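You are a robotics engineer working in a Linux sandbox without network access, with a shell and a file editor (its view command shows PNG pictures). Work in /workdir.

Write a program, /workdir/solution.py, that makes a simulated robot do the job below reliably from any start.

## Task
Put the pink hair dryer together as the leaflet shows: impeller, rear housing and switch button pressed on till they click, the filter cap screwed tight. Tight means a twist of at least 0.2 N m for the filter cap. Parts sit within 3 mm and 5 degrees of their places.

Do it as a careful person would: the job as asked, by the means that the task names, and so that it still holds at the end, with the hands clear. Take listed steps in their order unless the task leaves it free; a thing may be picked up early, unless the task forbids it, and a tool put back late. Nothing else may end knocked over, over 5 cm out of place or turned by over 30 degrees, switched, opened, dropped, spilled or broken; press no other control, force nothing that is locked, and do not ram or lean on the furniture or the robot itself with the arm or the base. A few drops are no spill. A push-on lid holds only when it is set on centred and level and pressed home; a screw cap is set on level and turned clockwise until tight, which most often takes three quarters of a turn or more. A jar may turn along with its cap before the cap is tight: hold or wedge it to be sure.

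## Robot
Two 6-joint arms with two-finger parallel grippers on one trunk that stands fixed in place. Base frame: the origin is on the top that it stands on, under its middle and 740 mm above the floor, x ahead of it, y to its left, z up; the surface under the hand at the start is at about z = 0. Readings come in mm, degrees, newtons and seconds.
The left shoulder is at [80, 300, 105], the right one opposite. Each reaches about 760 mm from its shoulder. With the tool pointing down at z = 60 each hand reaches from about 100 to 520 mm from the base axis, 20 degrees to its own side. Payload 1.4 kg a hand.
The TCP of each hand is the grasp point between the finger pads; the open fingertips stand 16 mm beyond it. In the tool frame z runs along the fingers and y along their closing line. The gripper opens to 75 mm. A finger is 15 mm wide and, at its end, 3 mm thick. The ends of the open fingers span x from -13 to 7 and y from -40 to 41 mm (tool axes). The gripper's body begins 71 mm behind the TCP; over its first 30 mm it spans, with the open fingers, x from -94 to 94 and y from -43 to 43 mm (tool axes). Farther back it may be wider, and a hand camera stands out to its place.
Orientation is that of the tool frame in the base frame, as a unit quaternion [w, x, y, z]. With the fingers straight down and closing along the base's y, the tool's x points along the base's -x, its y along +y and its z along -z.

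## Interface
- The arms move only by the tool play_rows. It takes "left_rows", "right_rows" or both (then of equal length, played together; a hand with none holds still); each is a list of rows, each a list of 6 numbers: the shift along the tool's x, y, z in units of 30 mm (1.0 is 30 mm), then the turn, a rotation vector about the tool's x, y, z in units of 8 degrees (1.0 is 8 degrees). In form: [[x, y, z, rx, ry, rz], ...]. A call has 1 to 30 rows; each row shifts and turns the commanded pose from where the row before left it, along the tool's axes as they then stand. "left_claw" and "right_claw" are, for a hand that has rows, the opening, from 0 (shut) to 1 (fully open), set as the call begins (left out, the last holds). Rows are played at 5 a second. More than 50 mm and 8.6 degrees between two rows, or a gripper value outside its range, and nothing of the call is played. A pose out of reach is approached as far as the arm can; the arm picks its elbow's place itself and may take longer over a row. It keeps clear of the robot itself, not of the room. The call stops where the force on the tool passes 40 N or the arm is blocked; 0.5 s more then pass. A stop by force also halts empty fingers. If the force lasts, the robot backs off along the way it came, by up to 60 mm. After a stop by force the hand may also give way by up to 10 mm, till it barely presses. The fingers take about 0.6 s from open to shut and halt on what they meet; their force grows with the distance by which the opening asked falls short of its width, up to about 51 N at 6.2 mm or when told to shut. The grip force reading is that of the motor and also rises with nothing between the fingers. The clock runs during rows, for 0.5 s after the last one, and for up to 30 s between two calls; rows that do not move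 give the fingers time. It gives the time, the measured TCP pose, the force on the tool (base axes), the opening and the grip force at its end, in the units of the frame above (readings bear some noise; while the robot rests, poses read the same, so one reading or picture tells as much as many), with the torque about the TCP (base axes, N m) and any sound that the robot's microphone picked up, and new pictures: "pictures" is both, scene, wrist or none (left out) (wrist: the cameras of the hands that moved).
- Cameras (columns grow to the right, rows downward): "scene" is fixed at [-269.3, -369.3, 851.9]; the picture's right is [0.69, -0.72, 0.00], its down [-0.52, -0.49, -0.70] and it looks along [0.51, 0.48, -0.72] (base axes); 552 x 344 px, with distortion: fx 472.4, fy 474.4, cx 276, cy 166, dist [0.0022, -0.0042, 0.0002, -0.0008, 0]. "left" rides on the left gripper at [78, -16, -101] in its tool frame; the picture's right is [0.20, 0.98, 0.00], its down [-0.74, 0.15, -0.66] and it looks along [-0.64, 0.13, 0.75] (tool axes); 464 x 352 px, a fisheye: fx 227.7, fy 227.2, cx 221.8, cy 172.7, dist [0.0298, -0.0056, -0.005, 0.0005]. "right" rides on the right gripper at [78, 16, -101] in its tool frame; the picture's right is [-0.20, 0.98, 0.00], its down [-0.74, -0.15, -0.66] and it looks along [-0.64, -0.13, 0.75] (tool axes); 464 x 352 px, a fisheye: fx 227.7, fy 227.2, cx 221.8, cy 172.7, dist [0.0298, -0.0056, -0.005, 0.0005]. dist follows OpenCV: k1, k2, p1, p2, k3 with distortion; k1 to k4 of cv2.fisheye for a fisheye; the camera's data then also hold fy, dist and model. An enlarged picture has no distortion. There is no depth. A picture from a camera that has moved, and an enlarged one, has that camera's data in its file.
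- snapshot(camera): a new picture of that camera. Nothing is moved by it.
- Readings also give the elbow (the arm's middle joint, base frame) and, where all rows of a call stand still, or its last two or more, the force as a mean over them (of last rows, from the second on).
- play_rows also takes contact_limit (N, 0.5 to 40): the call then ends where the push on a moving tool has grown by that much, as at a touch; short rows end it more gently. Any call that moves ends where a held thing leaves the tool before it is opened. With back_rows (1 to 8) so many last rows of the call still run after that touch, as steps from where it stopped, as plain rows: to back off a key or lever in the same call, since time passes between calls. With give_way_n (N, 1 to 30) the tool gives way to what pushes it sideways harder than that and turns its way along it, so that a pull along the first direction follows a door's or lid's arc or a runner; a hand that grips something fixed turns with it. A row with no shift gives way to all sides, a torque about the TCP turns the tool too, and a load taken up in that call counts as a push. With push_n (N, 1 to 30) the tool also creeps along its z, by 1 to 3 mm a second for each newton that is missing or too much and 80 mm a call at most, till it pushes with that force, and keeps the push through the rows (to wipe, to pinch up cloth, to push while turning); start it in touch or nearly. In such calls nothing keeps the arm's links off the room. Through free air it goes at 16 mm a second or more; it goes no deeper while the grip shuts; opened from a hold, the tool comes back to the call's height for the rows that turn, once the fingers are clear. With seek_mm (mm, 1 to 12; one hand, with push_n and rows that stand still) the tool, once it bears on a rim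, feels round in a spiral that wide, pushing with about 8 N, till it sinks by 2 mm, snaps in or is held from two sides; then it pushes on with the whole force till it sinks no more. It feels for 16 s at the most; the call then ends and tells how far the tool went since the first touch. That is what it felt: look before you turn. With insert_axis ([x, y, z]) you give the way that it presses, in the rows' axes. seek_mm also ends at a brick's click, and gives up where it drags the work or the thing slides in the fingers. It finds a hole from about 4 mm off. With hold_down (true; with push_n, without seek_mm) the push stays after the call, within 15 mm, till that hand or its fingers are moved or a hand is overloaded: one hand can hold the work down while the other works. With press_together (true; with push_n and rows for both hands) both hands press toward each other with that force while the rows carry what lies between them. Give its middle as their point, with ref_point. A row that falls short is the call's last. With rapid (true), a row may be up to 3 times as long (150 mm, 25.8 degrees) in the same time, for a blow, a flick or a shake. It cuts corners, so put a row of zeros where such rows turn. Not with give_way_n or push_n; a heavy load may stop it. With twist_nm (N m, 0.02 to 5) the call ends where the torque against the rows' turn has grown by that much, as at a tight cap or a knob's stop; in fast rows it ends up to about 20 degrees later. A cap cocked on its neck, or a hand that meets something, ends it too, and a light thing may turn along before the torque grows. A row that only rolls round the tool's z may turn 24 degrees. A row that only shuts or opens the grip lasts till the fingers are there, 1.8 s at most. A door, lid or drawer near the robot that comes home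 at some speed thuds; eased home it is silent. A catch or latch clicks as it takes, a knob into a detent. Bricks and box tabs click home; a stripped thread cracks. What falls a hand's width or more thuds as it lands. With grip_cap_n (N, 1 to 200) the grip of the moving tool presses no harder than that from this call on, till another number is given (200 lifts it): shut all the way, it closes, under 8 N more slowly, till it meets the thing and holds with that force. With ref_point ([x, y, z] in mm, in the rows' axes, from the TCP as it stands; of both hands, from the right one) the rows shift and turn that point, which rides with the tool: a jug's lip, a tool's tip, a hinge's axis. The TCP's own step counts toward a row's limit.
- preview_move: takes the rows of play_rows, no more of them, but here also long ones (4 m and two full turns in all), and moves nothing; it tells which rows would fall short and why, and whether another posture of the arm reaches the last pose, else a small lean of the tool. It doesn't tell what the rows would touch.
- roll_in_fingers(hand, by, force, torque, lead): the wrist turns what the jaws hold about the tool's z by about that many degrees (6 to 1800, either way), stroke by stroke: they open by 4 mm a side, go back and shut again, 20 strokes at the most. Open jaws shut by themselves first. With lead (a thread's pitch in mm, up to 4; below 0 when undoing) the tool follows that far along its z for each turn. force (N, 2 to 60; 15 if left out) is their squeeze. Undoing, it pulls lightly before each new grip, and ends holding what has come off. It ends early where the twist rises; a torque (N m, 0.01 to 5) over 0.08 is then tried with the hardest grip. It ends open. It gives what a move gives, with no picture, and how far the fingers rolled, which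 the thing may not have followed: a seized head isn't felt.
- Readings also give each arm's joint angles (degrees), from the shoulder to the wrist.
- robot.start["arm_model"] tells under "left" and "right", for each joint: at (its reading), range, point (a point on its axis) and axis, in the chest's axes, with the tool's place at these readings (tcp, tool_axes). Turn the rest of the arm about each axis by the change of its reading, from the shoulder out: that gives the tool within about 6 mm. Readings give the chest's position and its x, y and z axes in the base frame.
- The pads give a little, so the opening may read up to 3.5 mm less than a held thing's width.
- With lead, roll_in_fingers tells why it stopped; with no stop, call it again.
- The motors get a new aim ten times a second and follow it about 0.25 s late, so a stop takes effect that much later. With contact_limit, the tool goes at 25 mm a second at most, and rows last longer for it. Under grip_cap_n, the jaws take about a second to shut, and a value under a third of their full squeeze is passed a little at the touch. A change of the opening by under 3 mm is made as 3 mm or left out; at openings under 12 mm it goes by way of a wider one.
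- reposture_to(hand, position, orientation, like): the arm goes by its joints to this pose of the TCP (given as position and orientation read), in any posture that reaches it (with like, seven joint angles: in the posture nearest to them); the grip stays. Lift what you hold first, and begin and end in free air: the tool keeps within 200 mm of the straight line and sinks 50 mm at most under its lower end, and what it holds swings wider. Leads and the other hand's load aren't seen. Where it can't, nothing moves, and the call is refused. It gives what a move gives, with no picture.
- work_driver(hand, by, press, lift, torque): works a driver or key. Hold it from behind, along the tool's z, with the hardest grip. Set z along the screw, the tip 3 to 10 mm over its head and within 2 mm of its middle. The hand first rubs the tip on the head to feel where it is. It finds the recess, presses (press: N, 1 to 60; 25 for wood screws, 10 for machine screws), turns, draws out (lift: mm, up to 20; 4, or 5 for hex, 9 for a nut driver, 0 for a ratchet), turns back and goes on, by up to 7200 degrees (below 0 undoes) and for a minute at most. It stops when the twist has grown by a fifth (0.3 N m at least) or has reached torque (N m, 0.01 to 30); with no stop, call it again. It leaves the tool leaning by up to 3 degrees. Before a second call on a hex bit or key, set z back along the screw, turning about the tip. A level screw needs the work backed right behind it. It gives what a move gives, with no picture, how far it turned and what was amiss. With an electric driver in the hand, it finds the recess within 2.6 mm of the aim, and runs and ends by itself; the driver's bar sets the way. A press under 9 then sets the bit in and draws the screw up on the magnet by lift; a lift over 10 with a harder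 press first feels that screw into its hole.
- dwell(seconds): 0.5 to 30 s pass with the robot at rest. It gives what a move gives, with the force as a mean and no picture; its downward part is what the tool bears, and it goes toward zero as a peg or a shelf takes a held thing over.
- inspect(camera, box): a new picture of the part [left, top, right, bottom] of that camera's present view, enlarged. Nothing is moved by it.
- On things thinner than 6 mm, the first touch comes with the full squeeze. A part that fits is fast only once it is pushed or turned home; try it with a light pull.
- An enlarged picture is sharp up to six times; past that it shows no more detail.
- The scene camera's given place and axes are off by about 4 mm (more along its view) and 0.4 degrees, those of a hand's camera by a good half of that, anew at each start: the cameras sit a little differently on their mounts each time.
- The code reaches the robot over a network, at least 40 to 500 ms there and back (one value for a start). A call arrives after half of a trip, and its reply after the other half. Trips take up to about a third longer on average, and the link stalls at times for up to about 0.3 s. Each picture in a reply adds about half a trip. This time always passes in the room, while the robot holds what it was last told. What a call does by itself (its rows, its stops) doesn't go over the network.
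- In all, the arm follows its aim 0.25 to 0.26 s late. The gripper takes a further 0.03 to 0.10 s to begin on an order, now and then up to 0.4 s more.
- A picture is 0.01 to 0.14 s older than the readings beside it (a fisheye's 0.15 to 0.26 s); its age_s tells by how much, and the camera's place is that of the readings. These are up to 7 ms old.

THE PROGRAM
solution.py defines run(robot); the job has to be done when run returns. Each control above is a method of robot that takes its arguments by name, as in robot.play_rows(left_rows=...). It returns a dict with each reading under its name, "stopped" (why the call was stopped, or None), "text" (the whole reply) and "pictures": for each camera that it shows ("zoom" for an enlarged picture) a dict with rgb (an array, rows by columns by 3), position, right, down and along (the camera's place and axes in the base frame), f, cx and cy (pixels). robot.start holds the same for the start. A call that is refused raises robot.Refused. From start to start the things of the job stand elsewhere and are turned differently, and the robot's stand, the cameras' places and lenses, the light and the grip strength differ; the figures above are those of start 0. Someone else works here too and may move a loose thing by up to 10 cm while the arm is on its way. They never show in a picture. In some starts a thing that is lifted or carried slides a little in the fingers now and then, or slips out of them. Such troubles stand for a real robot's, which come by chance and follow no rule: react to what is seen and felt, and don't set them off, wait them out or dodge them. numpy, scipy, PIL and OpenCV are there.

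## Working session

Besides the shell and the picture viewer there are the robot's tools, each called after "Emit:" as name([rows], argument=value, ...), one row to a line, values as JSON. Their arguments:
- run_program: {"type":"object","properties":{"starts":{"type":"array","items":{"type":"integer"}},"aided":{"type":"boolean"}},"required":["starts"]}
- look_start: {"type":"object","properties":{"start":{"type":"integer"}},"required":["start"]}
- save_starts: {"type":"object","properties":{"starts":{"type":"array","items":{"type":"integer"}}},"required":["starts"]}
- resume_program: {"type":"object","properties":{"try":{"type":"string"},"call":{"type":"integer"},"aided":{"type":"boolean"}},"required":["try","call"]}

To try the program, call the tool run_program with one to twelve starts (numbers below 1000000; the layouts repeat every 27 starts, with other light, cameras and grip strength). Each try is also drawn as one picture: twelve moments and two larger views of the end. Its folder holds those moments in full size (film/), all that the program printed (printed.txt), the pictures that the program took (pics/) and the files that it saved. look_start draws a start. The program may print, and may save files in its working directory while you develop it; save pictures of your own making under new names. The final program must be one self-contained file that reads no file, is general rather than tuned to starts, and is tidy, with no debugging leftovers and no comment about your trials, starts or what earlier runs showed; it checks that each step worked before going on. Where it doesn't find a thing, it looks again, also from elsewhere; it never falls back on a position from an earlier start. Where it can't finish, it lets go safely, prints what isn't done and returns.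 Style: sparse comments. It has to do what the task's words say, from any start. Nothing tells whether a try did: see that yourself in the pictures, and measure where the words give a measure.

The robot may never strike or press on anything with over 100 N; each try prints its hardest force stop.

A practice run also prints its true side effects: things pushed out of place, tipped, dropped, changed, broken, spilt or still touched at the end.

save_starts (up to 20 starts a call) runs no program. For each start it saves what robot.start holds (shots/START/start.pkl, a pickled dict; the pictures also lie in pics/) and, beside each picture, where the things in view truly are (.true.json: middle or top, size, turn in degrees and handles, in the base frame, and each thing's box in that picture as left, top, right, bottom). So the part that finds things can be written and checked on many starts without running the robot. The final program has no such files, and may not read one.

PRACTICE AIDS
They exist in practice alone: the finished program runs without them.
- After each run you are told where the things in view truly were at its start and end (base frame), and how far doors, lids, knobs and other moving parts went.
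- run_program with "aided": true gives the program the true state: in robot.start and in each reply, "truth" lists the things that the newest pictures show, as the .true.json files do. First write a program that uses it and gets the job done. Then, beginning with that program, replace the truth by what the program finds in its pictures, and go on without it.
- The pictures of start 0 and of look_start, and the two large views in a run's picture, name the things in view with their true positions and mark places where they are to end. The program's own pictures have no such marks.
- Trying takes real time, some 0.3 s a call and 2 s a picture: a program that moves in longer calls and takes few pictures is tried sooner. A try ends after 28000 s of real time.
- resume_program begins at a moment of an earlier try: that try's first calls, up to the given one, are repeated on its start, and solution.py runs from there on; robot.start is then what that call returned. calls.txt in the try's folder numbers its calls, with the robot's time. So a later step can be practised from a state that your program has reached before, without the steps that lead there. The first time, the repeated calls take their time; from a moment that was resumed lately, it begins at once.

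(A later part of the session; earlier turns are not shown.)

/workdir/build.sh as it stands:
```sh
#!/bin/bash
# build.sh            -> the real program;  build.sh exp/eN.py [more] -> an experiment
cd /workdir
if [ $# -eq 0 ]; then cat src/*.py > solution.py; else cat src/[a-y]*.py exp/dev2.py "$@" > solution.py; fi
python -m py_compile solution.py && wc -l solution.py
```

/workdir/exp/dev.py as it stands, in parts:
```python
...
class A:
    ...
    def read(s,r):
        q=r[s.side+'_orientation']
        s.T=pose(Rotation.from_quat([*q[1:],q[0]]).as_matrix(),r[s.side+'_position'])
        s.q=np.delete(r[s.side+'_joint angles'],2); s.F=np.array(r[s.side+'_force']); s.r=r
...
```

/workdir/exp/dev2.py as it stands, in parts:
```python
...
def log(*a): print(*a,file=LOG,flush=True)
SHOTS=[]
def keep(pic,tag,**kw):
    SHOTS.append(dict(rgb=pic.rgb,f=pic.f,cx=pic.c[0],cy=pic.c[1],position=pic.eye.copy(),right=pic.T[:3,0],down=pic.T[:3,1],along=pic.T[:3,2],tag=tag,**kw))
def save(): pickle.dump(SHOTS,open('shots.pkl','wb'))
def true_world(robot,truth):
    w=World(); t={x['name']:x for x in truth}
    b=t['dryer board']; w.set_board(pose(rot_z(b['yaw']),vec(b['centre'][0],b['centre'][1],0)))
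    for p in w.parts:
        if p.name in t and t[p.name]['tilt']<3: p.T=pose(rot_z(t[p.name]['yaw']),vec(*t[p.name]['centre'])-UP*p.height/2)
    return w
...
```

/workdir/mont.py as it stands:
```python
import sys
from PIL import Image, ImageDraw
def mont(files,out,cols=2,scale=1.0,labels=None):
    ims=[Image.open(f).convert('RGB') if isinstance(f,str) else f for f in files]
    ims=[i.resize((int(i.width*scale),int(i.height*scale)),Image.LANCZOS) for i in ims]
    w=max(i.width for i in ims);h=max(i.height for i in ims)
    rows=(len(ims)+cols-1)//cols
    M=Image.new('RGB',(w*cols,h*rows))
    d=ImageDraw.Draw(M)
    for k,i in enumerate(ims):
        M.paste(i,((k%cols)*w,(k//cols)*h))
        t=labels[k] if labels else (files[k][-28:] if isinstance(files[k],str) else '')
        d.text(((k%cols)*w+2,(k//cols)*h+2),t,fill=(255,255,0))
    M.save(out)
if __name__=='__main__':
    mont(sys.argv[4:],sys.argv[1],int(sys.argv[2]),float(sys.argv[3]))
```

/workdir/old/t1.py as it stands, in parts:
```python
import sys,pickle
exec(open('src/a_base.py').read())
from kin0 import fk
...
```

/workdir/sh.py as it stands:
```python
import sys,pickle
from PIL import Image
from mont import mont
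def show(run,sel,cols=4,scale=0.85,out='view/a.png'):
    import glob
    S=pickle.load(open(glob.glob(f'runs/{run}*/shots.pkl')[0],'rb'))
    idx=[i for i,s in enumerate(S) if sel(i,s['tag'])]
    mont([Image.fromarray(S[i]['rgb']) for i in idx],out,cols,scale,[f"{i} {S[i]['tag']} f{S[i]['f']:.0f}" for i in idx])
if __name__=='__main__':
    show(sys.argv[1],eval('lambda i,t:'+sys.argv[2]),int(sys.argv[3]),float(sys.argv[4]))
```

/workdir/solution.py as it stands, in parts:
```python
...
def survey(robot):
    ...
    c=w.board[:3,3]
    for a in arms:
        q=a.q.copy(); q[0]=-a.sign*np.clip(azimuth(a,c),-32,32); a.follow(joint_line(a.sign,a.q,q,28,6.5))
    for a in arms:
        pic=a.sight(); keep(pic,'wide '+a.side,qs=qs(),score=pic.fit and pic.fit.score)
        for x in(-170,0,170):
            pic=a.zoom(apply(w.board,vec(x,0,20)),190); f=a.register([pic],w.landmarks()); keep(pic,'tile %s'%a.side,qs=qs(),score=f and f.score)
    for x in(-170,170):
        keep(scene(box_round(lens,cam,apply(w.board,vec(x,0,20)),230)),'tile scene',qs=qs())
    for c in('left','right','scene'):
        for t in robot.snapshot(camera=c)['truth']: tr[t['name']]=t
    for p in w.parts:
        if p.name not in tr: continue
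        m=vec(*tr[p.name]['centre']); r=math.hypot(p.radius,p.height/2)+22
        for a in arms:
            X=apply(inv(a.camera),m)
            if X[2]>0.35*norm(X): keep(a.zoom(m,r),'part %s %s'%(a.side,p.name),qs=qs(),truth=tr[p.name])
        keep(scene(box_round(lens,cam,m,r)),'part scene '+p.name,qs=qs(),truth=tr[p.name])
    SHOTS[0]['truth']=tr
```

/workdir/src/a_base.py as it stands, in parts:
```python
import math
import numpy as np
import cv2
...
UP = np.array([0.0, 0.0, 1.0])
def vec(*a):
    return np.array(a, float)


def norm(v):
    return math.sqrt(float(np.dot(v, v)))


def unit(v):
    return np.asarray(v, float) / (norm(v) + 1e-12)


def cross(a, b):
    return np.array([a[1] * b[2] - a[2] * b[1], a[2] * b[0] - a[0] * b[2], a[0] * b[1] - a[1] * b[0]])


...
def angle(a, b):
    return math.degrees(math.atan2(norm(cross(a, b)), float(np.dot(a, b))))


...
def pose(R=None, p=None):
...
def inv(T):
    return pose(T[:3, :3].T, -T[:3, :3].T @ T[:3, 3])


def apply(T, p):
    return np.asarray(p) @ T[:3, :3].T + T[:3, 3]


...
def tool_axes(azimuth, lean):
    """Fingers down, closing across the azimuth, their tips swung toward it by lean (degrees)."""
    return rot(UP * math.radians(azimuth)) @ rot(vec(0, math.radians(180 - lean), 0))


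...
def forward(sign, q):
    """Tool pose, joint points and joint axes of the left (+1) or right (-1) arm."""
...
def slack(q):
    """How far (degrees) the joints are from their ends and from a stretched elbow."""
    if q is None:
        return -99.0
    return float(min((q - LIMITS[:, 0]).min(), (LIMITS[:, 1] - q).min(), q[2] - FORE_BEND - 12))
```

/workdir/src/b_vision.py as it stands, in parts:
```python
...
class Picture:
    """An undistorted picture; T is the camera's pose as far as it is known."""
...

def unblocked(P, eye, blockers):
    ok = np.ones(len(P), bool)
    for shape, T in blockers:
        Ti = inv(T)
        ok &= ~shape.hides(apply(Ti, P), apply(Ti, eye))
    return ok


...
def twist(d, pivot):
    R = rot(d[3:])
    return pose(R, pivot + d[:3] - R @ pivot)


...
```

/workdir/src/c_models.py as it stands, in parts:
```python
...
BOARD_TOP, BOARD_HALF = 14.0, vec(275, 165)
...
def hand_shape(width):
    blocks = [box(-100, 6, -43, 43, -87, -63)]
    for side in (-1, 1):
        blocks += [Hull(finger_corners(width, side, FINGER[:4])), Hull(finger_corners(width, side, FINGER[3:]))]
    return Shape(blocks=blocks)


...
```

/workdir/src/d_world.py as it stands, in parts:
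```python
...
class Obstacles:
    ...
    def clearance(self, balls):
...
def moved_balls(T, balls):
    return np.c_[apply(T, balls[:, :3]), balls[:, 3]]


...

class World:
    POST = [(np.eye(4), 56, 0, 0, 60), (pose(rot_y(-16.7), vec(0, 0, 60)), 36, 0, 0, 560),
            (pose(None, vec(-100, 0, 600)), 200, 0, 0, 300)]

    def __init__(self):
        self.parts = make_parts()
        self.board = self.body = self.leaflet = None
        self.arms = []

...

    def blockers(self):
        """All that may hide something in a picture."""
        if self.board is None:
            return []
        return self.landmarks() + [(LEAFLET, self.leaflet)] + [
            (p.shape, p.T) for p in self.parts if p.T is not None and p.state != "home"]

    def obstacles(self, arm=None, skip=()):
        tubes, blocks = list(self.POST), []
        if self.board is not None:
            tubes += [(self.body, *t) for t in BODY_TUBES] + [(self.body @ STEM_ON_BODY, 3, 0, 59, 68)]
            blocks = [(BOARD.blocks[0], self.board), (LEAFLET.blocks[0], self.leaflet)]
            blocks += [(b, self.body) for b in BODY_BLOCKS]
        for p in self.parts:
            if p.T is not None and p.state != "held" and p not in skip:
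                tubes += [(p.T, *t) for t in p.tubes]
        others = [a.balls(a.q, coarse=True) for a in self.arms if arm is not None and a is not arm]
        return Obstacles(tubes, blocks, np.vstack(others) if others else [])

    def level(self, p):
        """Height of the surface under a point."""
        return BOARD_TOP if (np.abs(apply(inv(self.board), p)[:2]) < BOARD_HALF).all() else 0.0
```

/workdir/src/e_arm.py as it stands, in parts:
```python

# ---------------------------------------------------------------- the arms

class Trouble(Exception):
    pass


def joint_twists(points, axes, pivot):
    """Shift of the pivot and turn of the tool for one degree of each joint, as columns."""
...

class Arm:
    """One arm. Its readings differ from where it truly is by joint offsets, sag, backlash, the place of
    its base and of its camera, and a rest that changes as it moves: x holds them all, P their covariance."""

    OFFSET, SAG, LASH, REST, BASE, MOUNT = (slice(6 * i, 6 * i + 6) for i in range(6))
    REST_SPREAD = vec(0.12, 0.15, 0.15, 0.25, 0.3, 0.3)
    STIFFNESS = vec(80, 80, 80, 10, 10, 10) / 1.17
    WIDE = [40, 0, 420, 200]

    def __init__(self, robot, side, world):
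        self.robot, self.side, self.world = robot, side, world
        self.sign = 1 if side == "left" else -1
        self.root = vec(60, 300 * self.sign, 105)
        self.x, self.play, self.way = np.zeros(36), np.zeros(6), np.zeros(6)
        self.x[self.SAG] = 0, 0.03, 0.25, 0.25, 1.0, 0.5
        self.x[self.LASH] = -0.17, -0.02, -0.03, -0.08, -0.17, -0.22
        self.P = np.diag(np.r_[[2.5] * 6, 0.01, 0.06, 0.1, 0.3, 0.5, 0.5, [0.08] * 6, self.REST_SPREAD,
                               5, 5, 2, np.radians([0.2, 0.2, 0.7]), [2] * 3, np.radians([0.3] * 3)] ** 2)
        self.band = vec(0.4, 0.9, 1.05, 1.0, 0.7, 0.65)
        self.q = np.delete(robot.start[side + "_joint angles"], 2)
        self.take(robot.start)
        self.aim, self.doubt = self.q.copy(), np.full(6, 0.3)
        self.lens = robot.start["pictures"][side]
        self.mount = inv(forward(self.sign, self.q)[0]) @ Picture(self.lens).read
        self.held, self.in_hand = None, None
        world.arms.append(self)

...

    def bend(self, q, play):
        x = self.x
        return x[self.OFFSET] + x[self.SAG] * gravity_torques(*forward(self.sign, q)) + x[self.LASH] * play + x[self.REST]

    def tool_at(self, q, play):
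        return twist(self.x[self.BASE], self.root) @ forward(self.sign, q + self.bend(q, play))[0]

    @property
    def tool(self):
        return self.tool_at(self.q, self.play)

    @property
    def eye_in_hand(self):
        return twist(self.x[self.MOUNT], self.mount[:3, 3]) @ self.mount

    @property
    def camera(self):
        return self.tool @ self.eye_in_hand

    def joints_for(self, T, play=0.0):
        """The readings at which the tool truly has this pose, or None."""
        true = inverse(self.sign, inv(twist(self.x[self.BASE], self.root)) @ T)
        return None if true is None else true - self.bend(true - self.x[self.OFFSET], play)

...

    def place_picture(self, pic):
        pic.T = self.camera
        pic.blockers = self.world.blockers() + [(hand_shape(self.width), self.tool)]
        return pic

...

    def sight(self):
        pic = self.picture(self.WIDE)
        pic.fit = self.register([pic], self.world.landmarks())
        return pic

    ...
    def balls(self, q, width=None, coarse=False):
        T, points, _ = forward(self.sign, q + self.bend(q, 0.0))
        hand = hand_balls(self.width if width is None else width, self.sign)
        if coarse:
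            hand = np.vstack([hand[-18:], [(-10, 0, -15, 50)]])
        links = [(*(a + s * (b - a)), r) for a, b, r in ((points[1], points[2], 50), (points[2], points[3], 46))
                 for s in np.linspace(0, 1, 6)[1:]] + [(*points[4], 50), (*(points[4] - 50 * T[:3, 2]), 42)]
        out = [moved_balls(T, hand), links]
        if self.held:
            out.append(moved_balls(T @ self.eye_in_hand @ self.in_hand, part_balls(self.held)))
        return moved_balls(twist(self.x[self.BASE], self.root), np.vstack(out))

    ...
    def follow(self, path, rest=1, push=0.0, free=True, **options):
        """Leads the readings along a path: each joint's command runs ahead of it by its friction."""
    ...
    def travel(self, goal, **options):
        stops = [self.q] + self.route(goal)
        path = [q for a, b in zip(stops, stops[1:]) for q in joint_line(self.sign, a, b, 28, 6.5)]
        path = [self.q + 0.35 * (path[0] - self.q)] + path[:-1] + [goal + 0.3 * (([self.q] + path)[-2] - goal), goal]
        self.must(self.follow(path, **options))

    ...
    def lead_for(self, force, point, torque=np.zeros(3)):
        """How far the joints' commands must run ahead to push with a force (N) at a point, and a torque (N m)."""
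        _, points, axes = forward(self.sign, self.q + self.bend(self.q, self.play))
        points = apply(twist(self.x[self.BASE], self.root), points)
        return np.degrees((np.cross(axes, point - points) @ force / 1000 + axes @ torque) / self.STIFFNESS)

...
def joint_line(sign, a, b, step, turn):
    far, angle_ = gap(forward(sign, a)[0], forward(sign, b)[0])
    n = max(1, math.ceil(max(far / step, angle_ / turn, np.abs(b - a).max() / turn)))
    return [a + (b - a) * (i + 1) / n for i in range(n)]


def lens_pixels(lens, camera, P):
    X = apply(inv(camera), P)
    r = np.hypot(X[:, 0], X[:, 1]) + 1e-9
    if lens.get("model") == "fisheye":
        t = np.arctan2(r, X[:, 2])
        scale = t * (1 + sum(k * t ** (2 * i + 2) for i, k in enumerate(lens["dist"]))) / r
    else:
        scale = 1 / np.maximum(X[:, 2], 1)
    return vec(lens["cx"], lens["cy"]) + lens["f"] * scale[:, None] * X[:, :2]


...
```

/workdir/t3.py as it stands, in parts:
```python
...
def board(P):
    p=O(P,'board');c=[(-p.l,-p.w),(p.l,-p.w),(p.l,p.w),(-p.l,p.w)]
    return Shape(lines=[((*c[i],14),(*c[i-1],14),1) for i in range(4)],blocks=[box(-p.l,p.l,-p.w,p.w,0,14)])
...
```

View /workdir/view/b.png

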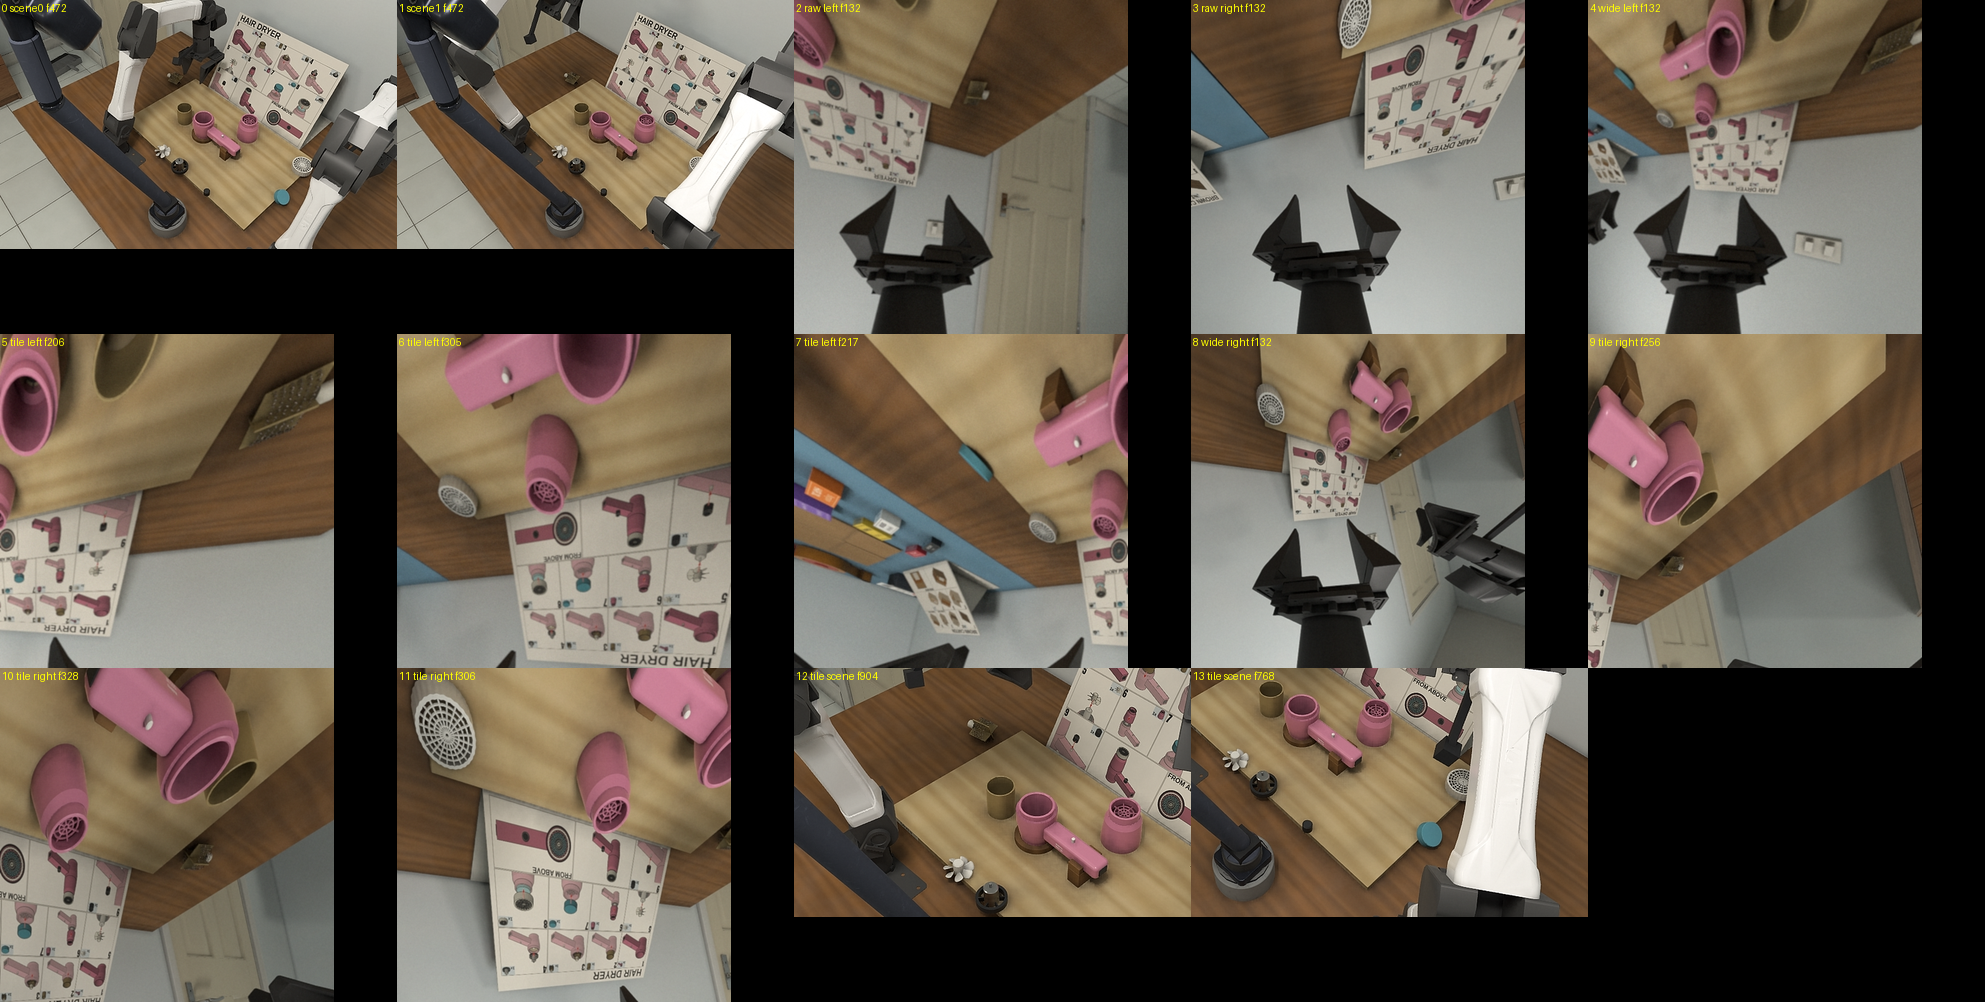

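View /workdir/view/a.png

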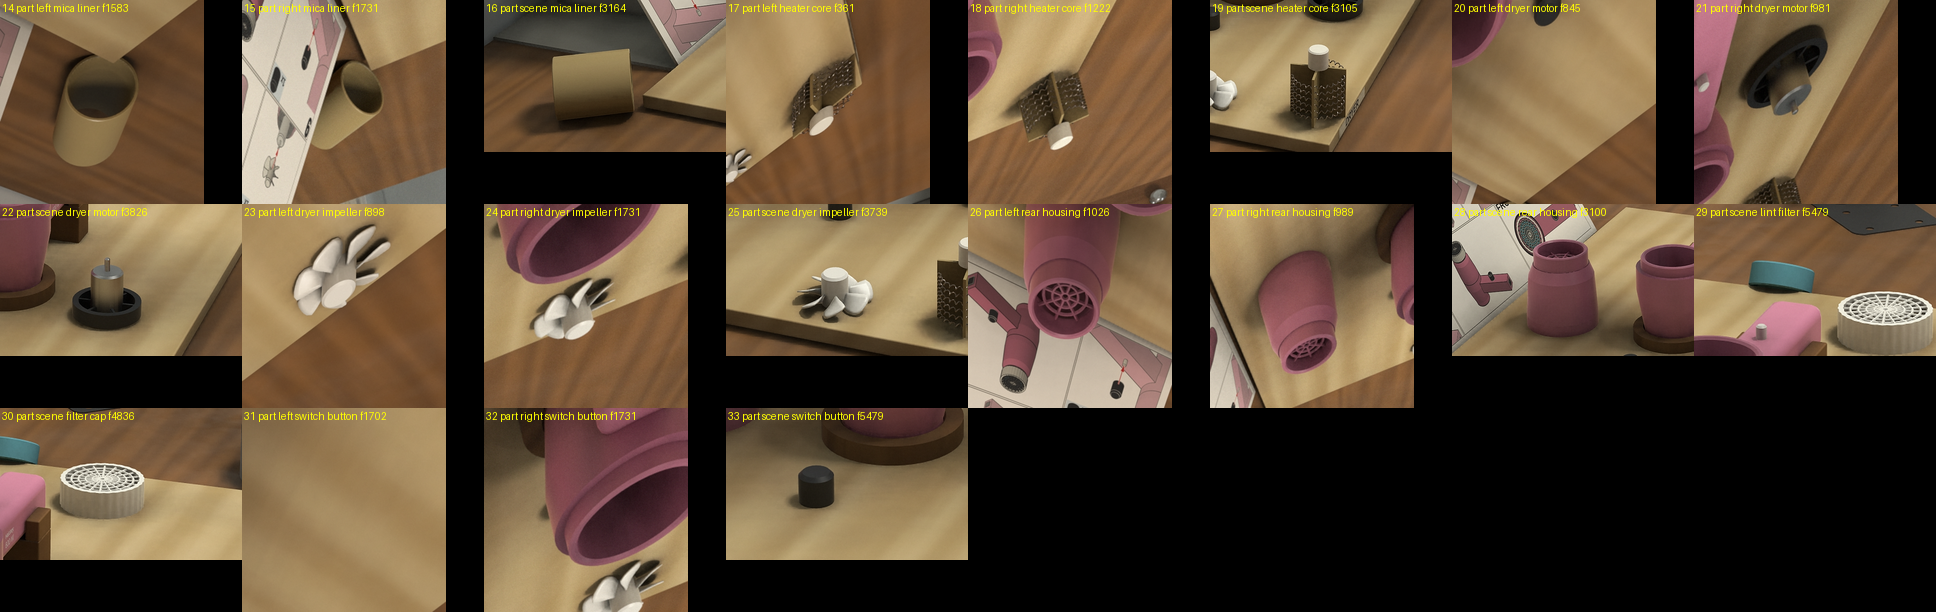

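```bash
cd /workdir && python - <<'E'
import re
s=open('src/b_vision.py').read()
s=s.replace('''def unblocked(P, eye, blockers):''','''class Balls:
    """Rows of x, y, z, r that hide what lies behind them."""

    def __init__(self, balls):
        self.centres, self.radii = balls[:, :3], balls[:, 3]

    def hides(self, P, eye):
        D, C = P - eye, self.centres - eye
        dots, far = D @ C.T, (D * D).sum(1)[:, None]
        t = np.clip(dots / far, 0, 1)
        return ((C * C).sum(1) - 2 * t * dots + t * t * far < self.radii ** 2).any(1)


def unblocked(P, eye, blockers):''')
open('src/b_vision.py','w').write(s)

s=open('src/e_arm.py').read()
a=s.index('def lens_pixels')
lens=s[a:]
s=s[:a].rstrip()+'\n'
head='''

# ---------------------------------------------------------------- cameras and arms

class Trouble(Exception):
    pass


class Camera:
    """The fixed camera; the arms inherit its ways of taking pictures."""

    def __init__(self, robot, name, world):
        self.robot, self.name, self.world = robot, name, world
        self.lens = robot.start["pictures"][name]
        self.size = np.array(self.lens["rgb"].shape[1::-1])
        self.fixed = Picture(self.lens).read
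        self.tan = None

    @property
    def camera(self):
        return self.fixed

    def blockers(self):
        others = [a.balls(a.q, coarse=True) for a in self.world.arms if a is not self]
        return self.world.blockers() + [(Balls(np.vstack(others + [POST_BALLS]) * (1, 1, 1, 0.85)), np.eye(4))]

    def pixels(self, P):
        X = apply(inv(self.camera), P)
        r = np.hypot(X[:, 0], X[:, 1]) + 1e-9
        if self.lens.get("model") == "fisheye":
            t = np.arctan2(r, X[:, 2])
            scale = t * (1 + sum(k * t ** (2 * i + 2) for i, k in enumerate(self.lens["dist"]))) / r
        else:
            scale = 1 / np.maximum(X[:, 2], 1)
        return vec(self.lens["cx"], self.lens["cy"]) + self.lens["f"] * scale[:, None] * X[:, :2]

    def halo(self, point, radius):
        """A ring of points round a point, facing the camera."""
        d = unit(point - self.camera[:3, 3])
        u = unit(cross(d, self.camera[:3, 1]))
        a = np.arange(8)[:, None] * math.pi / 4
        return point + radius * (np.cos(a) * u + np.sin(a) * cross(d, u))

    def view_of(self, point, radius, skip=()):
        """The share of a ball that is in plain view."""
        P = np.vstack([self.halo(point, 0.7 * radius), point])
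        P[:, 2] = np.maximum(P[:, 2], min(point[2], BOARD_TOP + 2))
        px = self.pixels(P)
        blockers = [b for b in self.blockers() if b[0] not in skip]
        return float((((px > 0) & (px < self.size)).all(1) & unblocked(P, self.camera[:3, 3], blockers)).mean())

    def place_picture(self, pic):
        pic.T, pic.blockers, pic.source = self.camera, self.blockers(), self
        return pic

    def picture(self, box):
        reply = self.robot.inspect(camera=self.name, box=[int(round(v)) for v in box])
        return self.place_picture(Picture(reply["pictures"]["zoom"]))

    def zoom(self, point, radius):
        px = self.pixels(self.halo(point, radius))
        low = np.clip(px.min(0), 0, self.size - 30)
        return self.picture(np.r_[low, np.clip(px.max(0), low + 30, self.size)])
'''
s=s.replace('''

# ---------------------------------------------------------------- the arms

class Trouble(Exception):
    pass
''',head)
s=s.replace('class Arm:','class Arm(Camera):')
s=s.replace('''        self.robot, self.side, self.world = robot, side, world
        self.sign = 1 if side == "left" else -1
''','''        super().__init__(robot, side, world)
        self.side, self.sign = side, 1 if side == "left" else -1
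''')
s=s.replace('''        self.lens = robot.start["pictures"][side]
        self.mount = inv(forward(self.sign, self.q)[0]) @ Picture(self.lens).read
''','''        self.mount, self.local = inv(forward(self.sign, self.q)[0]) @ self.fixed, np.eye(4)
''')
a=s.index('    def place_picture(self, pic):\n        pic.T = self.camera\n'); b=s.index('    def sight(self):')
s=s[:a]+'''    def blockers(self):
        return super().blockers() + [(hand_shape(self.width), self.tool)]

    def azimuth(self, point):
        return math.degrees(math.atan2(point[1] - self.root[1], point[0] - self.root[0]))

    def viewpoint(self, point, distance=260, avoid=()):
        """Readings at which the camera has a free view of a point, from none of the places to avoid; or None."""
        things, blockers, found = self.world.obstacles(self), self.world.blockers(), []
        mount = self.eye_in_hand
        for lean, turn, far in itertools.product((-20, -5, 10, 25, 40, 55), range(-60, 61, 20), (0.8, 1, 1.3, 1.7)):
            R = tool_axes(self.azimuth(point) + turn, lean)
            eye = point - far * distance * R @ mount[:3, :3] @ unit(vec(0, -0.4, 1))
            q = self.joints_for(pose(R, eye - R @ mount[:3, 3]))
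            if slack(q) > 4 and all(angle(eye - point, a - point) > 20 for a in avoid):
                found.append((abs(lean - 25) / 30 + abs(turn) / 60 + 2 * abs(math.log(far)), q, eye))
        for _, q, eye in sorted(found, key=lambda f: f[0]):
            ahead = point + 50 * unit(eye - point)
            if things.clearance(self.balls(q)) > 25 and unblocked(ahead[None], eye, blockers)[0]:
                return q
        return None

'''+s[b:]
s=s.replace('''    def tool_at(self, q, play):
        return twist(self.x[self.BASE], self.root) @ forward''','''    @property
    def base(self):
        return self.local @ twist(self.x[self.BASE], self.root)

    def tool_at(self, q, play):
        return self.base @ forward''')
s=s.replace('inv(twist(self.x[self.BASE], self.root)) @ T','inv(self.base) @ T').replace('moved_balls(twist(self.x[self.BASE], self.root), np.vstack(out))','moved_balls(self.base, np.vstack(out))').replace('apply(twist(self.x[self.BASE], self.root), points)','apply(self.base, points)')
open('src/e_arm.py','w').write(s)

s=open('src/a_base.py').read()
s=s.replace('import math\n','import itertools\nimport math\n')
open('src/a_base.py','w').write(s)
s=open('src/d_world.py').read()
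s=s.replace('class World:','''POST_BALLS = np.array([(0, 0, 20, 62), (-60, 0, 740, 120)] + [
    (-0.3 * h, 0, 60 + h, 34) for h in range(0, 560, 28)], float)


class World:''')
open('src/d_world.py','w').write(s)
E
cat > exp/e10.py <<'E'
def run(robot):
    try: survey(robot)
    finally: save()
def survey(robot):
    w=true_world(robot,robot.start['truth'])
    arms=[Arm(robot,x,w) for x in('left','right')]; sc=Camera(robot,'scene',w)
    qs=lambda:[a.q.copy() for a in arms]
    keep(sc.picture([0,0,552,344]),'scene0',qs=qs())
    for a in arms: a.follow(joint_line(a.sign,a.q,vec(a.q[0],-20,85,84,90,0),28,6.5))
    keep(sc.picture([0,0,552,344]),'scene1',qs=qs())
    tr={}
    for c in('left','right','scene'):
        for t in robot.snapshot(camera=c)['truth']: tr[t['name']]=t
    for x in(-170,170):
        keep(sc.zoom(apply(w.board,vec(x,0,20)),230),'tile scene',qs=qs())
    for a in arms:
        keep(a.zoom(apply(a.tool,vec(0,0,0)),52),'fingers '+a.side,tool=a.tool,width=a.width)
        keep(a.picture(a.WIDE),'raw '+a.side,qs=qs())
    c=w.board[:3,3]
    for a in arms:
      for q1 in(45,10):
        q=a.q.copy(); q[0]=q1; a.travel(q)
        pic=a.sight(); keep(pic,'wide '+a.side,qs=qs(),score=pic.fit and pic.fit.score)
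        for t in robot.snapshot(camera=a.side)['truth']: tr[t['name']]=t
    for t in robot.snapshot(camera='scene')['truth']: tr[t['name']]=t
    SHOTS[0]['truth']=tr
    for p in w.parts:
        if p.name in tr: p.T=pose(None,vec(*tr[p.name]['centre'])-UP*p.height/2)
    for p in w.parts:
        if p.name not in tr: continue
        m=vec(*tr[p.name]['centre']); r=math.hypot(p.radius,p.height/2)+22
        for a in arms+[sc]:
            v=a.view_of(m,r-22,[p.shape])
            if v>0.3: keep(a.zoom(m,r),'part %s %s'%(a.name,p.name),qs=qs(),truth=tr[p.name],view=v)
    rest=qs()
    for p in w.parts:
        if p.name in tr and tr[p.name]['tilt']>2:
            m=vec(*tr[p.name]['centre']); r=math.hypot(p.radius,p.height/2)+22
            a=min(arms,key=lambda a:abs(norm(a.root-m)-400)); eyes=[]
            for k in range(2):
                q=a.viewpoint(m,avoid=eyes)
                if q is None: break
                a.travel(q); pic=a.sight(); eyes.append(pic.eye); keep(pic,'near wide '+a.side,qs=qs(),score=pic.fit and pic.fit.score)
                keep(a.zoom(m,r),'near %s %s'%(a.name,p.name),qs=qs(),truth=tr[p.name])
            a.travel(rest[arms.index(a)])
E
./build.sh exp/e10.py
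```

```text
1085 solution.py
```

Emit:
run_program(starts=[0,1,2,3,4,5,6,7,8,9,10,11], aided=true)

```text
start 0: the program ran to its end; ended at 42 s after 56 calls; force stops 0; side effects: none; picture: runs/015_start0/film.png
truly, at the start (base frame, mm): mica liner middle [291.0, 229.0, 44.0], turned -167.0 degrees; heater core middle [419.0, 418.0, 22.0], turned 8.0 degrees; dryer motor middle [138.0, 96.0, 37.0], turned 136.0 degrees; lint filter middle [262.0, -185.0, 18.0], turned -46.0 degrees; dryer impeller middle [144.0, 180.0, 25.0], turned 166.0 degrees; rear housing middle [382.0, 30.0, 52.0], turned 85.0 degrees; filter cap middle [389.0, -171.0, 24.0], turned 158.0 degrees; switch button middle [128.0, -23.0, 22.0], turned 6.0 degrees; dryer body middle [281.0, 79.0, 55.0], turned -94.0 degrees; dryer board middle [297.0, 96.0, 30.0], turned -94.0 degrees; dryer leaflet middle [561.0, 79.0, 133.0], turned -94.0 degrees
truly, at the end (base frame, mm): mica liner middle [291.0, 229.0, 44.0], turned -167.0 degrees; heater core middle [419.0, 418.0, 22.0], turned 8.0 degrees; dryer motor middle [138.0, 96.0, 37.0], turned 136.0 degrees; lint filter middle [262.0, -185.0, 18.0], turned -46.0 degrees; dryer impeller middle [144.0, 180.0, 25.0], turned 166.0 degrees; rear housing middle [382.0, 30.0, 52.0], turned 85.0 degrees; filter cap middle [389.0, -171.0, 24.0], turned 158.0 degrees; switch button middle [128.0, -23.0, 22.0], turned 6.0 degrees; dryer body middle [281.0, 79.0, 55.0], turned -94.0 degrees; dryer board middle [297.0, 96.0, 30.0], turned -94.0 degrees; dryer leaflet middle [561.0, 79.0, 133.0], turned -94.0 degrees

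start 1: the program ran to its end; ended at 41 s after 48 calls; force stops 0; side effects: none; picture: runs/015_start1/film.png
truly, at the start (base frame, mm): mica liner middle [311.0, 15.0, 44.0], turned 127.0 degrees; heater core middle [205.0, -219.0, 43.0], turned 158.0 degrees; dryer motor middle [205.0, 25.0, 37.0], turned -149.0 degrees; lint filter middle [578.0, -235.0, 22.0], turned 27.0 degrees; dryer impeller middle [110.0, -127.0, 25.0], turned 19.0 degrees; rear housing middle [498.0, -172.0, 52.0], turned 154.0 degrees; filter cap middle [597.0, -342.0, 17.0], turned 52.0 degrees; switch button middle [302.0, -63.0, 22.0], turned 172.0 degrees; dryer body middle [357.0, -186.0, 55.0], turned -40.0 degrees; dryer board middle [353.0, -163.0, 30.0], turned -40.0 degrees; dryer leaflet middle [521.0, 41.0, 133.0], turned -40.0 degrees
truly, at the end (base frame, mm): mica liner middle [311.0, 15.0, 44.0], turned 127.0 degrees; heater core middle [205.0, -219.0, 43.0], turned 158.0 degrees; dryer motor middle [205.0, 25.0, 37.0], turned -149.0 degrees; lint filter middle [578.0, -235.0, 22.0], turned 27.0 degrees; dryer impeller middle [110.0, -127.0, 25.0], turned 19.0 degrees; rear housing middle [498.0, -172.0, 52.0], turned 154.0 degrees; filter cap middle [597.0, -342.0, 17.0], turned 52.0 degrees; switch button middle [302.0, -63.0, 22.0], turned 172.0 degrees; dryer body middle [357.0, -186.0, 55.0], turned -40.0 degrees; dryer board middle [353.0, -163.0, 30.0], turned -40.0 degrees; dryer leaflet middle [521.0, 41.0, 133.0], turned -40.0 degrees

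start 2: the program ran to its end; ended at 26 s after 45 calls; force stops 0; side effects: none; picture: runs/015_start2/film.png
truly, at the start (base frame, mm): mica liner middle [479.0, 403.0, 44.0], turned 140.0 degrees; heater core middle [322.0, 203.0, 43.0], turned -126.0 degrees; dryer motor middle [506.0, 277.0, 37.0], turned 149.0 degrees; lint filter middle [516.0, 152.0, 22.0], turned 81.0 degrees; dryer impeller middle [262.0, 127.0, 25.0], turned 47.0 degrees; rear housing middle [337.0, -103.0, 52.0], turned -131.0 degrees; filter cap middle [203.0, -36.0, 24.0], turned 1.0 degrees; switch button middle [375.0, 285.0, 22.0], turned -117.0 degrees; dryer body middle [382.0, 127.0, 55.0], turned -132.0 degrees; dryer board middle [405.0, 130.0, 30.0], turned -132.0 degrees; dryer leaflet middle [603.0, -45.0, 133.0], turned -132.0 degrees
truly, at the end (base frame, mm): mica liner middle [479.0, 403.0, 44.0], turned 140.0 degrees; heater core middle [322.0, 203.0, 43.0], turned -126.0 degrees; dryer motor middle [506.0, 277.0, 37.0], turned 149.0 degrees; lint filter middle [516.0, 152.0, 22.0], turned 81.0 degrees; dryer impeller middle [262.0, 127.0, 25.0], turned 47.0 degrees; rear housing middle [337.0, -103.0, 52.0], turned -131.0 degrees; filter cap middle [203.0, -36.0, 24.0], turned 1.0 degrees; switch button middle [375.0, 285.0, 22.0], turned -117.0 degrees; dryer body middle [382.0, 127.0, 55.0], turned -132.0 degrees; dryer board middle [405.0, 130.0, 30.0], turned -132.0 degrees

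start 3: the program ran to its end; ended at 49 s after 58 calls; force stops 0; side effects: none; picture: runs/015_start3/film.png
truly, at the start (base frame, mm): mica liner middle [246.0, 149.0, 44.0], turned 84.0 degrees; heater core middle [179.0, 95.0, 43.0], turned 103.0 degrees; dryer motor middle [168.0, -21.0, 37.0], turned 27.0 degrees; lint filter middle [482.0, 178.0, 22.0], turned 87.0 degrees; dryer impeller middle [272.0, -81.0, 21.0], turned -23.0 degrees; rear housing middle [345.0, 199.0, 52.0], turned 71.0 degrees; filter cap middle [670.0, 113.0, 24.0], turned 30.0 degrees; switch button middle [367.0, -111.0, 8.0], turned 33.0 degrees; dryer leaflet middle [390.0, 360.0, 133.0], turned 1.0 degrees; dryer body middle [414.0, 81.0, 55.0], turned 1.0 degrees; dryer board middle [396.0, 96.0, 30.0], turned 1.0 degrees
truly, at the end (base frame, mm): mica liner middle [246.0, 149.0, 44.0], turned 84.0 degrees; heater core middle [179.0, 95.0, 43.0], turned 103.0 degrees; dryer motor middle [168.0, -21.0, 37.0], turned 27.0 degrees; lint filter middle [482.0, 178.0, 22.0], turned 87.0 degrees; dryer impeller middle [272.0, -81.0, 21.0], turned -23.0 degrees; rear housing middle [345.0, 199.0, 52.0], turned 71.0 degrees; filter cap middle [670.0, 113.0, 24.0], turned 30.0 degrees; switch button middle [367.0, -111.0, 8.0], turned 33.0 degrees; dryer leaflet middle [390.0, 360.0, 133.0], turned 1.0 degrees; dryer body middle [414.0, 81.0, 55.0], turned 1.0 degrees; dryer board middle [396.0, 96.0, 30.0], turned 1.0 degrees

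start 4: the program ran to its end; ended at 32 s after 53 calls; force stops 0; side effects: none; picture: runs/015_start4/film.png
truly, at the start (base frame, mm): mica liner middle [87.0, 40.0, 25.0], turned 55.0 degrees; heater core middle [268.0, -159.0, 43.0], turned 164.0 degrees; dryer motor middle [278.0, -42.0, 37.0], turned 2.0 degrees; lint filter middle [650.0, -205.0, 22.0], turned 34.0 degrees; dryer impeller middle [177.0, -85.0, 25.0], turned 134.0 degrees; rear housing middle [480.0, -49.0, 52.0], turned 92.0 degrees; filter cap middle [585.0, -138.0, 24.0], turned 129.0 degrees; switch button middle [308.0, -197.0, 22.0], turned -155.0 degrees; dryer body middle [394.0, -129.0, 55.0], turned -38.0 degrees; dryer board middle [389.0, -106.0, 30.0], turned -38.0 degrees; dryer leaflet middle [542.0, 114.0, 133.0], turned -38.0 degrees
truly, at the end (base frame, mm): mica liner middle [87.0, 40.0, 25.0], turned 55.0 degrees; heater core middle [268.0, -159.0, 43.0], turned 164.0 degrees; dryer motor middle [278.0, -42.0, 37.0], turned 2.0 degrees; lint filter middle [650.0, -205.0, 22.0], turned 34.0 degrees; dryer impeller middle [177.0, -85.0, 25.0], turned 134.0 degrees; rear housing middle [480.0, -49.0, 52.0], turned 92.0 degrees; filter cap middle [585.0, -138.0, 24.0], turned 129.0 degrees; switch button middle [308.0, -197.0, 22.0], turned -155.0 degrees; dryer body middle [394.0, -129.0, 55.0], turned -38.0 degrees; dryer board middle [389.0, -106.0, 30.0], turned -38.0 degrees; dryer leaflet middle [542.0, 114.0, 133.0], turned -38.0 degrees

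start 5: the program ran to its end; ended at 40 s after 58 calls; force stops 0; side effects: none; picture: runs/015_start5/film.png
truly, at the start (base frame, mm): mica liner middle [633.0, 270.0, 44.0], turned 36.0 degrees; heater core middle [424.0, 268.0, 43.0], turned -65.0 degrees; dryer motor middle [518.0, 266.0, 37.0], turned -31.0 degrees; lint filter middle [414.0, 134.0, 22.0], turned 64.0 degrees; dryer impeller middle [539.0, 376.0, 20.0], turned 131.0 degrees; rear housing middle [131.0, -37.0, 47.0], turned 45.0 degrees; filter cap middle [204.0, -75.0, 24.0], turned 53.0 degrees; switch button middle [142.0, 92.0, 22.0], turned 128.0 degrees; dryer body middle [326.0, 161.0, 55.0], turned -133.0 degrees; dryer board middle [349.0, 164.0, 30.0], turned -133.0 degrees; dryer leaflet middle [550.0, -14.0, 133.0], turned -132.0 degrees
truly, at the end (base frame, mm): mica liner middle [633.0, 270.0, 44.0], turned 36.0 degrees; heater core middle [424.0, 268.0, 43.0], turned -65.0 degrees; dryer motor middle [518.0, 266.0, 37.0], turned -31.0 degrees; lint filter middle [414.0, 134.0, 22.0], turned 64.0 degrees; dryer impeller middle [539.0, 376.0, 20.0], turned 131.0 degrees; rear housing middle [131.0, -37.0, 47.0], turned 45.0 degrees; filter cap middle [204.0, -75.0, 24.0], turned 53.0 degrees; switch button middle [142.0, 92.0, 22.0], turned 128.0 degrees; dryer body middle [326.0, 161.0, 55.0], turned -133.0 degrees; dryer board middle [349.0, 164.0, 30.0], turned -133.0 degrees; dryer leaflet middle [550.0, -14.0, 133.0], turned -132.0 degrees

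start 6: the program ran to its end; ended at 48 s after 59 calls; force stops 0; side effects: none; picture: runs/015_start6/film.png
truly, at the start (base frame, mm): mica liner middle [248.0, 205.0, 44.0], turned 76.0 degrees; heater core middle [479.0, 364.0, 43.0], turned -22.0 degrees; dryer motor middle [469.0, 197.0, 37.0], turned 121.0 degrees; lint filter middle [262.0, -134.0, 22.0], turned -162.0 degrees; dryer impeller middle [682.0, 204.0, 22.0], turned -77.0 degrees; rear housing middle [344.0, -33.0, 52.0], turned -28.0 degrees; filter cap middle [127.0, -24.0, 20.0], turned 108.0 degrees; switch button middle [354.0, 295.0, 22.0], turned -172.0 degrees; dryer body middle [347.0, 133.0, 55.0], turned -139.0 degrees; dryer board middle [370.0, 133.0, 30.0], turned -139.0 degrees; dryer leaflet middle [543.0, -68.0, 133.0], turned -139.0 degrees
truly, at the end (base frame, mm): mica liner middle [248.0, 205.0, 44.0], turned 76.0 degrees; heater core middle [479.0, 364.0, 43.0], turned -22.0 degrees; dryer motor middle [469.0, 197.0, 37.0], turned 121.0 degrees; lint filter middle [262.0, -134.0, 22.0], turned -162.0 degrees; dryer impeller middle [682.0, 204.0, 22.0], turned -77.0 degrees; rear housing middle [344.0, -33.0, 52.0], turned -28.0 degrees; filter cap middle [127.0, -24.0, 20.0], turned 108.0 degrees; switch button middle [354.0, 295.0, 22.0], turned -172.0 degrees; dryer body middle [347.0, 133.0, 55.0], turned -139.0 degrees; dryer board middle [370.0, 133.0, 30.0], turned -139.0 degrees; dryer leaflet middle [543.0, -68.0, 133.0], turned -139.0 degrees

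start 7: the program ran to its end; ended at 30 s after 48 calls; force stops 0; side effects: none; picture: runs/015_start7/film.png
truly, at the start (base frame, mm): mica liner middle [152.0, -201.0, 44.0], turned -139.0 degrees; heater core middle [89.0, 29.0, 21.0], turned 59.0 degrees; dryer motor middle [103.0, -99.0, 37.0], turned 54.0 degrees; lint filter middle [341.0, -43.0, 22.0], turned 6.0 degrees; dryer impeller middle [336.0, -281.0, 25.0], turned -71.0 degrees; rear housing middle [477.0, -130.0, 52.0], turned -39.0 degrees; filter cap middle [544.0, -223.0, 24.0], turned -155.0 degrees; switch button middle [251.0, -125.0, 22.0], turned 110.0 degrees; dryer body middle [364.0, -186.0, 55.0], turned -39.0 degrees; dryer board middle [360.0, -163.0, 30.0], turned -39.0 degrees; dryer leaflet middle [518.0, 51.0, 133.0], turned -39.0 degrees
truly, at the end (base frame, mm): mica liner middle [152.0, -201.0, 44.0], turned -139.0 degrees; heater core middle [89.0, 29.0, 21.0], turned 59.0 degrees; dryer motor middle [103.0, -99.0, 37.0], turned 54.0 degrees; lint filter middle [341.0, -43.0, 22.0], turned 6.0 degrees; dryer impeller middle [336.0, -281.0, 25.0], turned -71.0 degrees; rear housing middle [477.0, -130.0, 52.0], turned -39.0 degrees; filter cap middle [544.0, -223.0, 24.0], turned -155.0 degrees; switch button middle [251.0, -125.0, 22.0], turned 110.0 degrees; dryer body middle [364.0, -186.0, 55.0], turned -39.0 degrees; dryer board middle [360.0, -163.0, 30.0], turned -39.0 degrees; dryer leaflet middle [518.0, 51.0, 133.0], turned -39.0 degrees

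start 8: the program ran to its end; ended at 31 s after 53 calls; force stops 0; side effects: none; picture: runs/015_start8/film.png
truly, at the start (base frame, mm): mica liner middle [295.0, 87.0, 44.0], turned -156.0 degrees; heater core middle [324.0, -220.0, 43.0], turned -142.0 degrees; dryer motor middle [317.0, -335.0, 31.0], turned 116.0 degrees; lint filter middle [360.0, -27.0, 22.0], turned -145.0 degrees; dryer impeller middle [163.0, -175.0, 25.0], turned 177.0 degrees; rear housing middle [452.0, -89.0, 52.0], turned -15.0 degrees; filter cap middle [595.0, -244.0, 24.0], turned 77.0 degrees; switch button middle [247.0, -108.0, 22.0], turned 52.0 degrees; dryer body middle [375.0, -164.0, 55.0], turned -41.0 degrees; dryer board middle [372.0, -141.0, 30.0], turned -41.0 degrees; dryer leaflet middle [546.0, 58.0, 133.0], turned -41.0 degrees
truly, at the end (base frame, mm): mica liner middle [295.0, 87.0, 44.0], turned -156.0 degrees; heater core middle [324.0, -220.0, 43.0], turned -142.0 degrees; dryer motor middle [317.0, -335.0, 31.0], turned 116.0 degrees; lint filter middle [360.0, -27.0, 22.0], turned -145.0 degrees; dryer impeller middle [163.0, -175.0, 25.0], turned 177.0 degrees; rear housing middle [452.0, -89.0, 52.0], turned -15.0 degrees; filter cap middle [595.0, -244.0, 24.0], turned 77.0 degrees; switch button middle [247.0, -108.0, 22.0], turned 52.0 degrees; dryer body middle [375.0, -164.0, 55.0], turned -41.0 degrees; dryer board middle [372.0, -141.0, 30.0], turned -41.0 degrees; dryer leaflet middle [546.0, 58.0, 133.0], turned -41.0 degrees

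start 9: the program ran to its end; ended at 35 s after 40 calls; force stops 0; side effects: none; picture: runs/015_start9/film.png
truly, at the start (base frame, mm): mica liner middle [323.0, -168.0, 44.0], turned -70.0 degrees; heater core middle [150.0, -11.0, 43.0], turned 49.0 degrees; dryer motor middle [237.0, -20.0, 37.0], turned -124.0 degrees; lint filter middle [670.0, -205.0, 22.0], turned 33.0 degrees; dryer impeller middle [399.0, -223.0, 25.0], turned 54.0 degrees; rear housing middle [476.0, -40.0, 52.0], turned 77.0 degrees; filter cap middle [629.0, -127.0, 24.0], turned -28.0 degrees; switch button middle [310.0, -75.0, 22.0], turned 110.0 degrees; dryer body middle [426.0, -121.0, 55.0], turned -41.0 degrees; dryer board middle [423.0, -98.0, 30.0], turned -41.0 degrees; dryer leaflet middle [595.0, 102.0, 133.0], turned -41.0 degrees
truly, at the end (base frame, mm): mica liner middle [323.0, -168.0, 44.0], turned -70.0 degrees; heater core middle [150.0, -11.0, 43.0], turned 49.0 degrees; dryer motor middle [237.0, -20.0, 37.0], turned -124.0 degrees; lint filter middle [670.0, -205.0, 22.0], turned 33.0 degrees; dryer impeller middle [399.0, -223.0, 25.0], turned 54.0 degrees; rear housing middle [476.0, -40.0, 52.0], turned 77.0 degrees; filter cap middle [629.0, -127.0, 24.0], turned -28.0 degrees; switch button middle [310.0, -75.0, 22.0], turned 110.0 degrees; dryer body middle [426.0, -121.0, 55.0], turned -41.0 degrees; dryer board middle [423.0, -98.0, 30.0], turned -41.0 degrees; dryer leaflet middle [595.0, 102.0, 133.0], turned -41.0 degrees

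start 10: the program ran to its end; ended at 46 s after 51 calls; force stops 0; side effects: none; picture: runs/015_start10/film.png
truly, at the start (base frame, mm): mica liner middle [173.0, 33.0, 44.0], turned -47.0 degrees; heater core middle [131.0, 158.0, 43.0], turned -98.0 degrees; dryer motor middle [269.0, 73.0, 37.0], turned 74.0 degrees; lint filter middle [680.0, 203.0, 17.0], turned 126.0 degrees; dryer impeller middle [286.0, 172.0, 25.0], turned 149.0 degrees; rear housing middle [485.0, 200.0, 52.0], turned -47.0 degrees; filter cap middle [571.0, 71.0, 24.0], turned -123.0 degrees; switch button middle [433.0, -32.0, 22.0], turned 3.0 degrees; dryer leaflet middle [388.0, 362.0, 133.0], turned 2.0 degrees; dryer body middle [416.0, 83.0, 55.0], turned 2.0 degrees; dryer board middle [398.0, 97.0, 30.0], turned 2.0 degrees
truly, at the end (base frame, mm): mica liner middle [173.0, 33.0, 44.0], turned -47.0 degrees; heater core middle [131.0, 158.0, 43.0], turned -98.0 degrees; dryer motor middle [269.0, 73.0, 37.0], turned 74.0 degrees; lint filter middle [680.0, 203.0, 17.0], turned 126.0 degrees; dryer impeller middle [286.0, 172.0, 25.0], turned 149.0 degrees; rear housing middle [485.0, 200.0, 52.0], turned -47.0 degrees; filter cap middle [571.0, 71.0, 24.0], turned -123.0 degrees; switch button middle [433.0, -32.0, 22.0], turned 3.0 degrees; dryer leaflet middle [388.0, 362.0, 133.0], turned 2.0 degrees; dryer body middle [416.0, 83.0, 55.0], turned 2.0 degrees; dryer board middle [398.0, 97.0, 30.0], turned 2.0 degrees

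start 11: the program ran to its end; ended at 54 s after 59 calls; force stops 0; side effects: none; picture: runs/015_start11/film.png
truly, at the start (base frame, mm): mica liner middle [696.0, 226.0, 26.0], turned -99.0 degrees; heater core middle [407.0, 418.0, 43.0], turned -125.0 degrees; dryer motor middle [316.0, 258.0, 37.0], turned 21.0 degrees; lint filter middle [198.0, -100.0, 17.0], turned 101.0 degrees; dryer impeller middle [481.0, 361.0, 25.0], turned 108.0 degrees; rear housing middle [455.0, 116.0, 52.0], turned -128.0 degrees; filter cap middle [179.0, 16.0, 24.0], turned 168.0 degrees; switch button middle [433.0, 244.0, 22.0], turned 130.0 degrees; dryer body middle [329.0, 145.0, 55.0], turned -133.0 degrees; dryer board middle [352.0, 148.0, 30.0], turned -133.0 degrees; dryer leaflet middle [549.0, -35.0, 133.0], turned -132.0 degrees
truly, at the end (base frame, mm): mica liner middle [696.0, 226.0, 26.0], turned -99.0 degrees; heater core middle [407.0, 418.0, 43.0], turned -125.0 degrees; dryer motor middle [316.0, 258.0, 37.0], turned 21.0 degrees; lint filter middle [198.0, -100.0, 17.0], turned 101.0 degrees; dryer impeller middle [481.0, 361.0, 25.0], turned 108.0 degrees; rear housing middle [455.0, 116.0, 52.0], turned -128.0 degrees; filter cap middle [179.0, 16.0, 24.0], turned 168.0 degrees; switch button middle [433.0, 244.0, 22.0], turned 130.0 degrees; dryer body middle [329.0, 145.0, 55.0], turned -133.0 degrees; dryer board middle [352.0, 148.0, 30.0], turned -133.0 degrees; dryer leaflet middle [549.0, -35.0, 133.0], turned -132.0 degrees
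```

```bash
cd /workdir
python sh.py 015_start7 "1" 8 0.43
```

```text
(no output)
```

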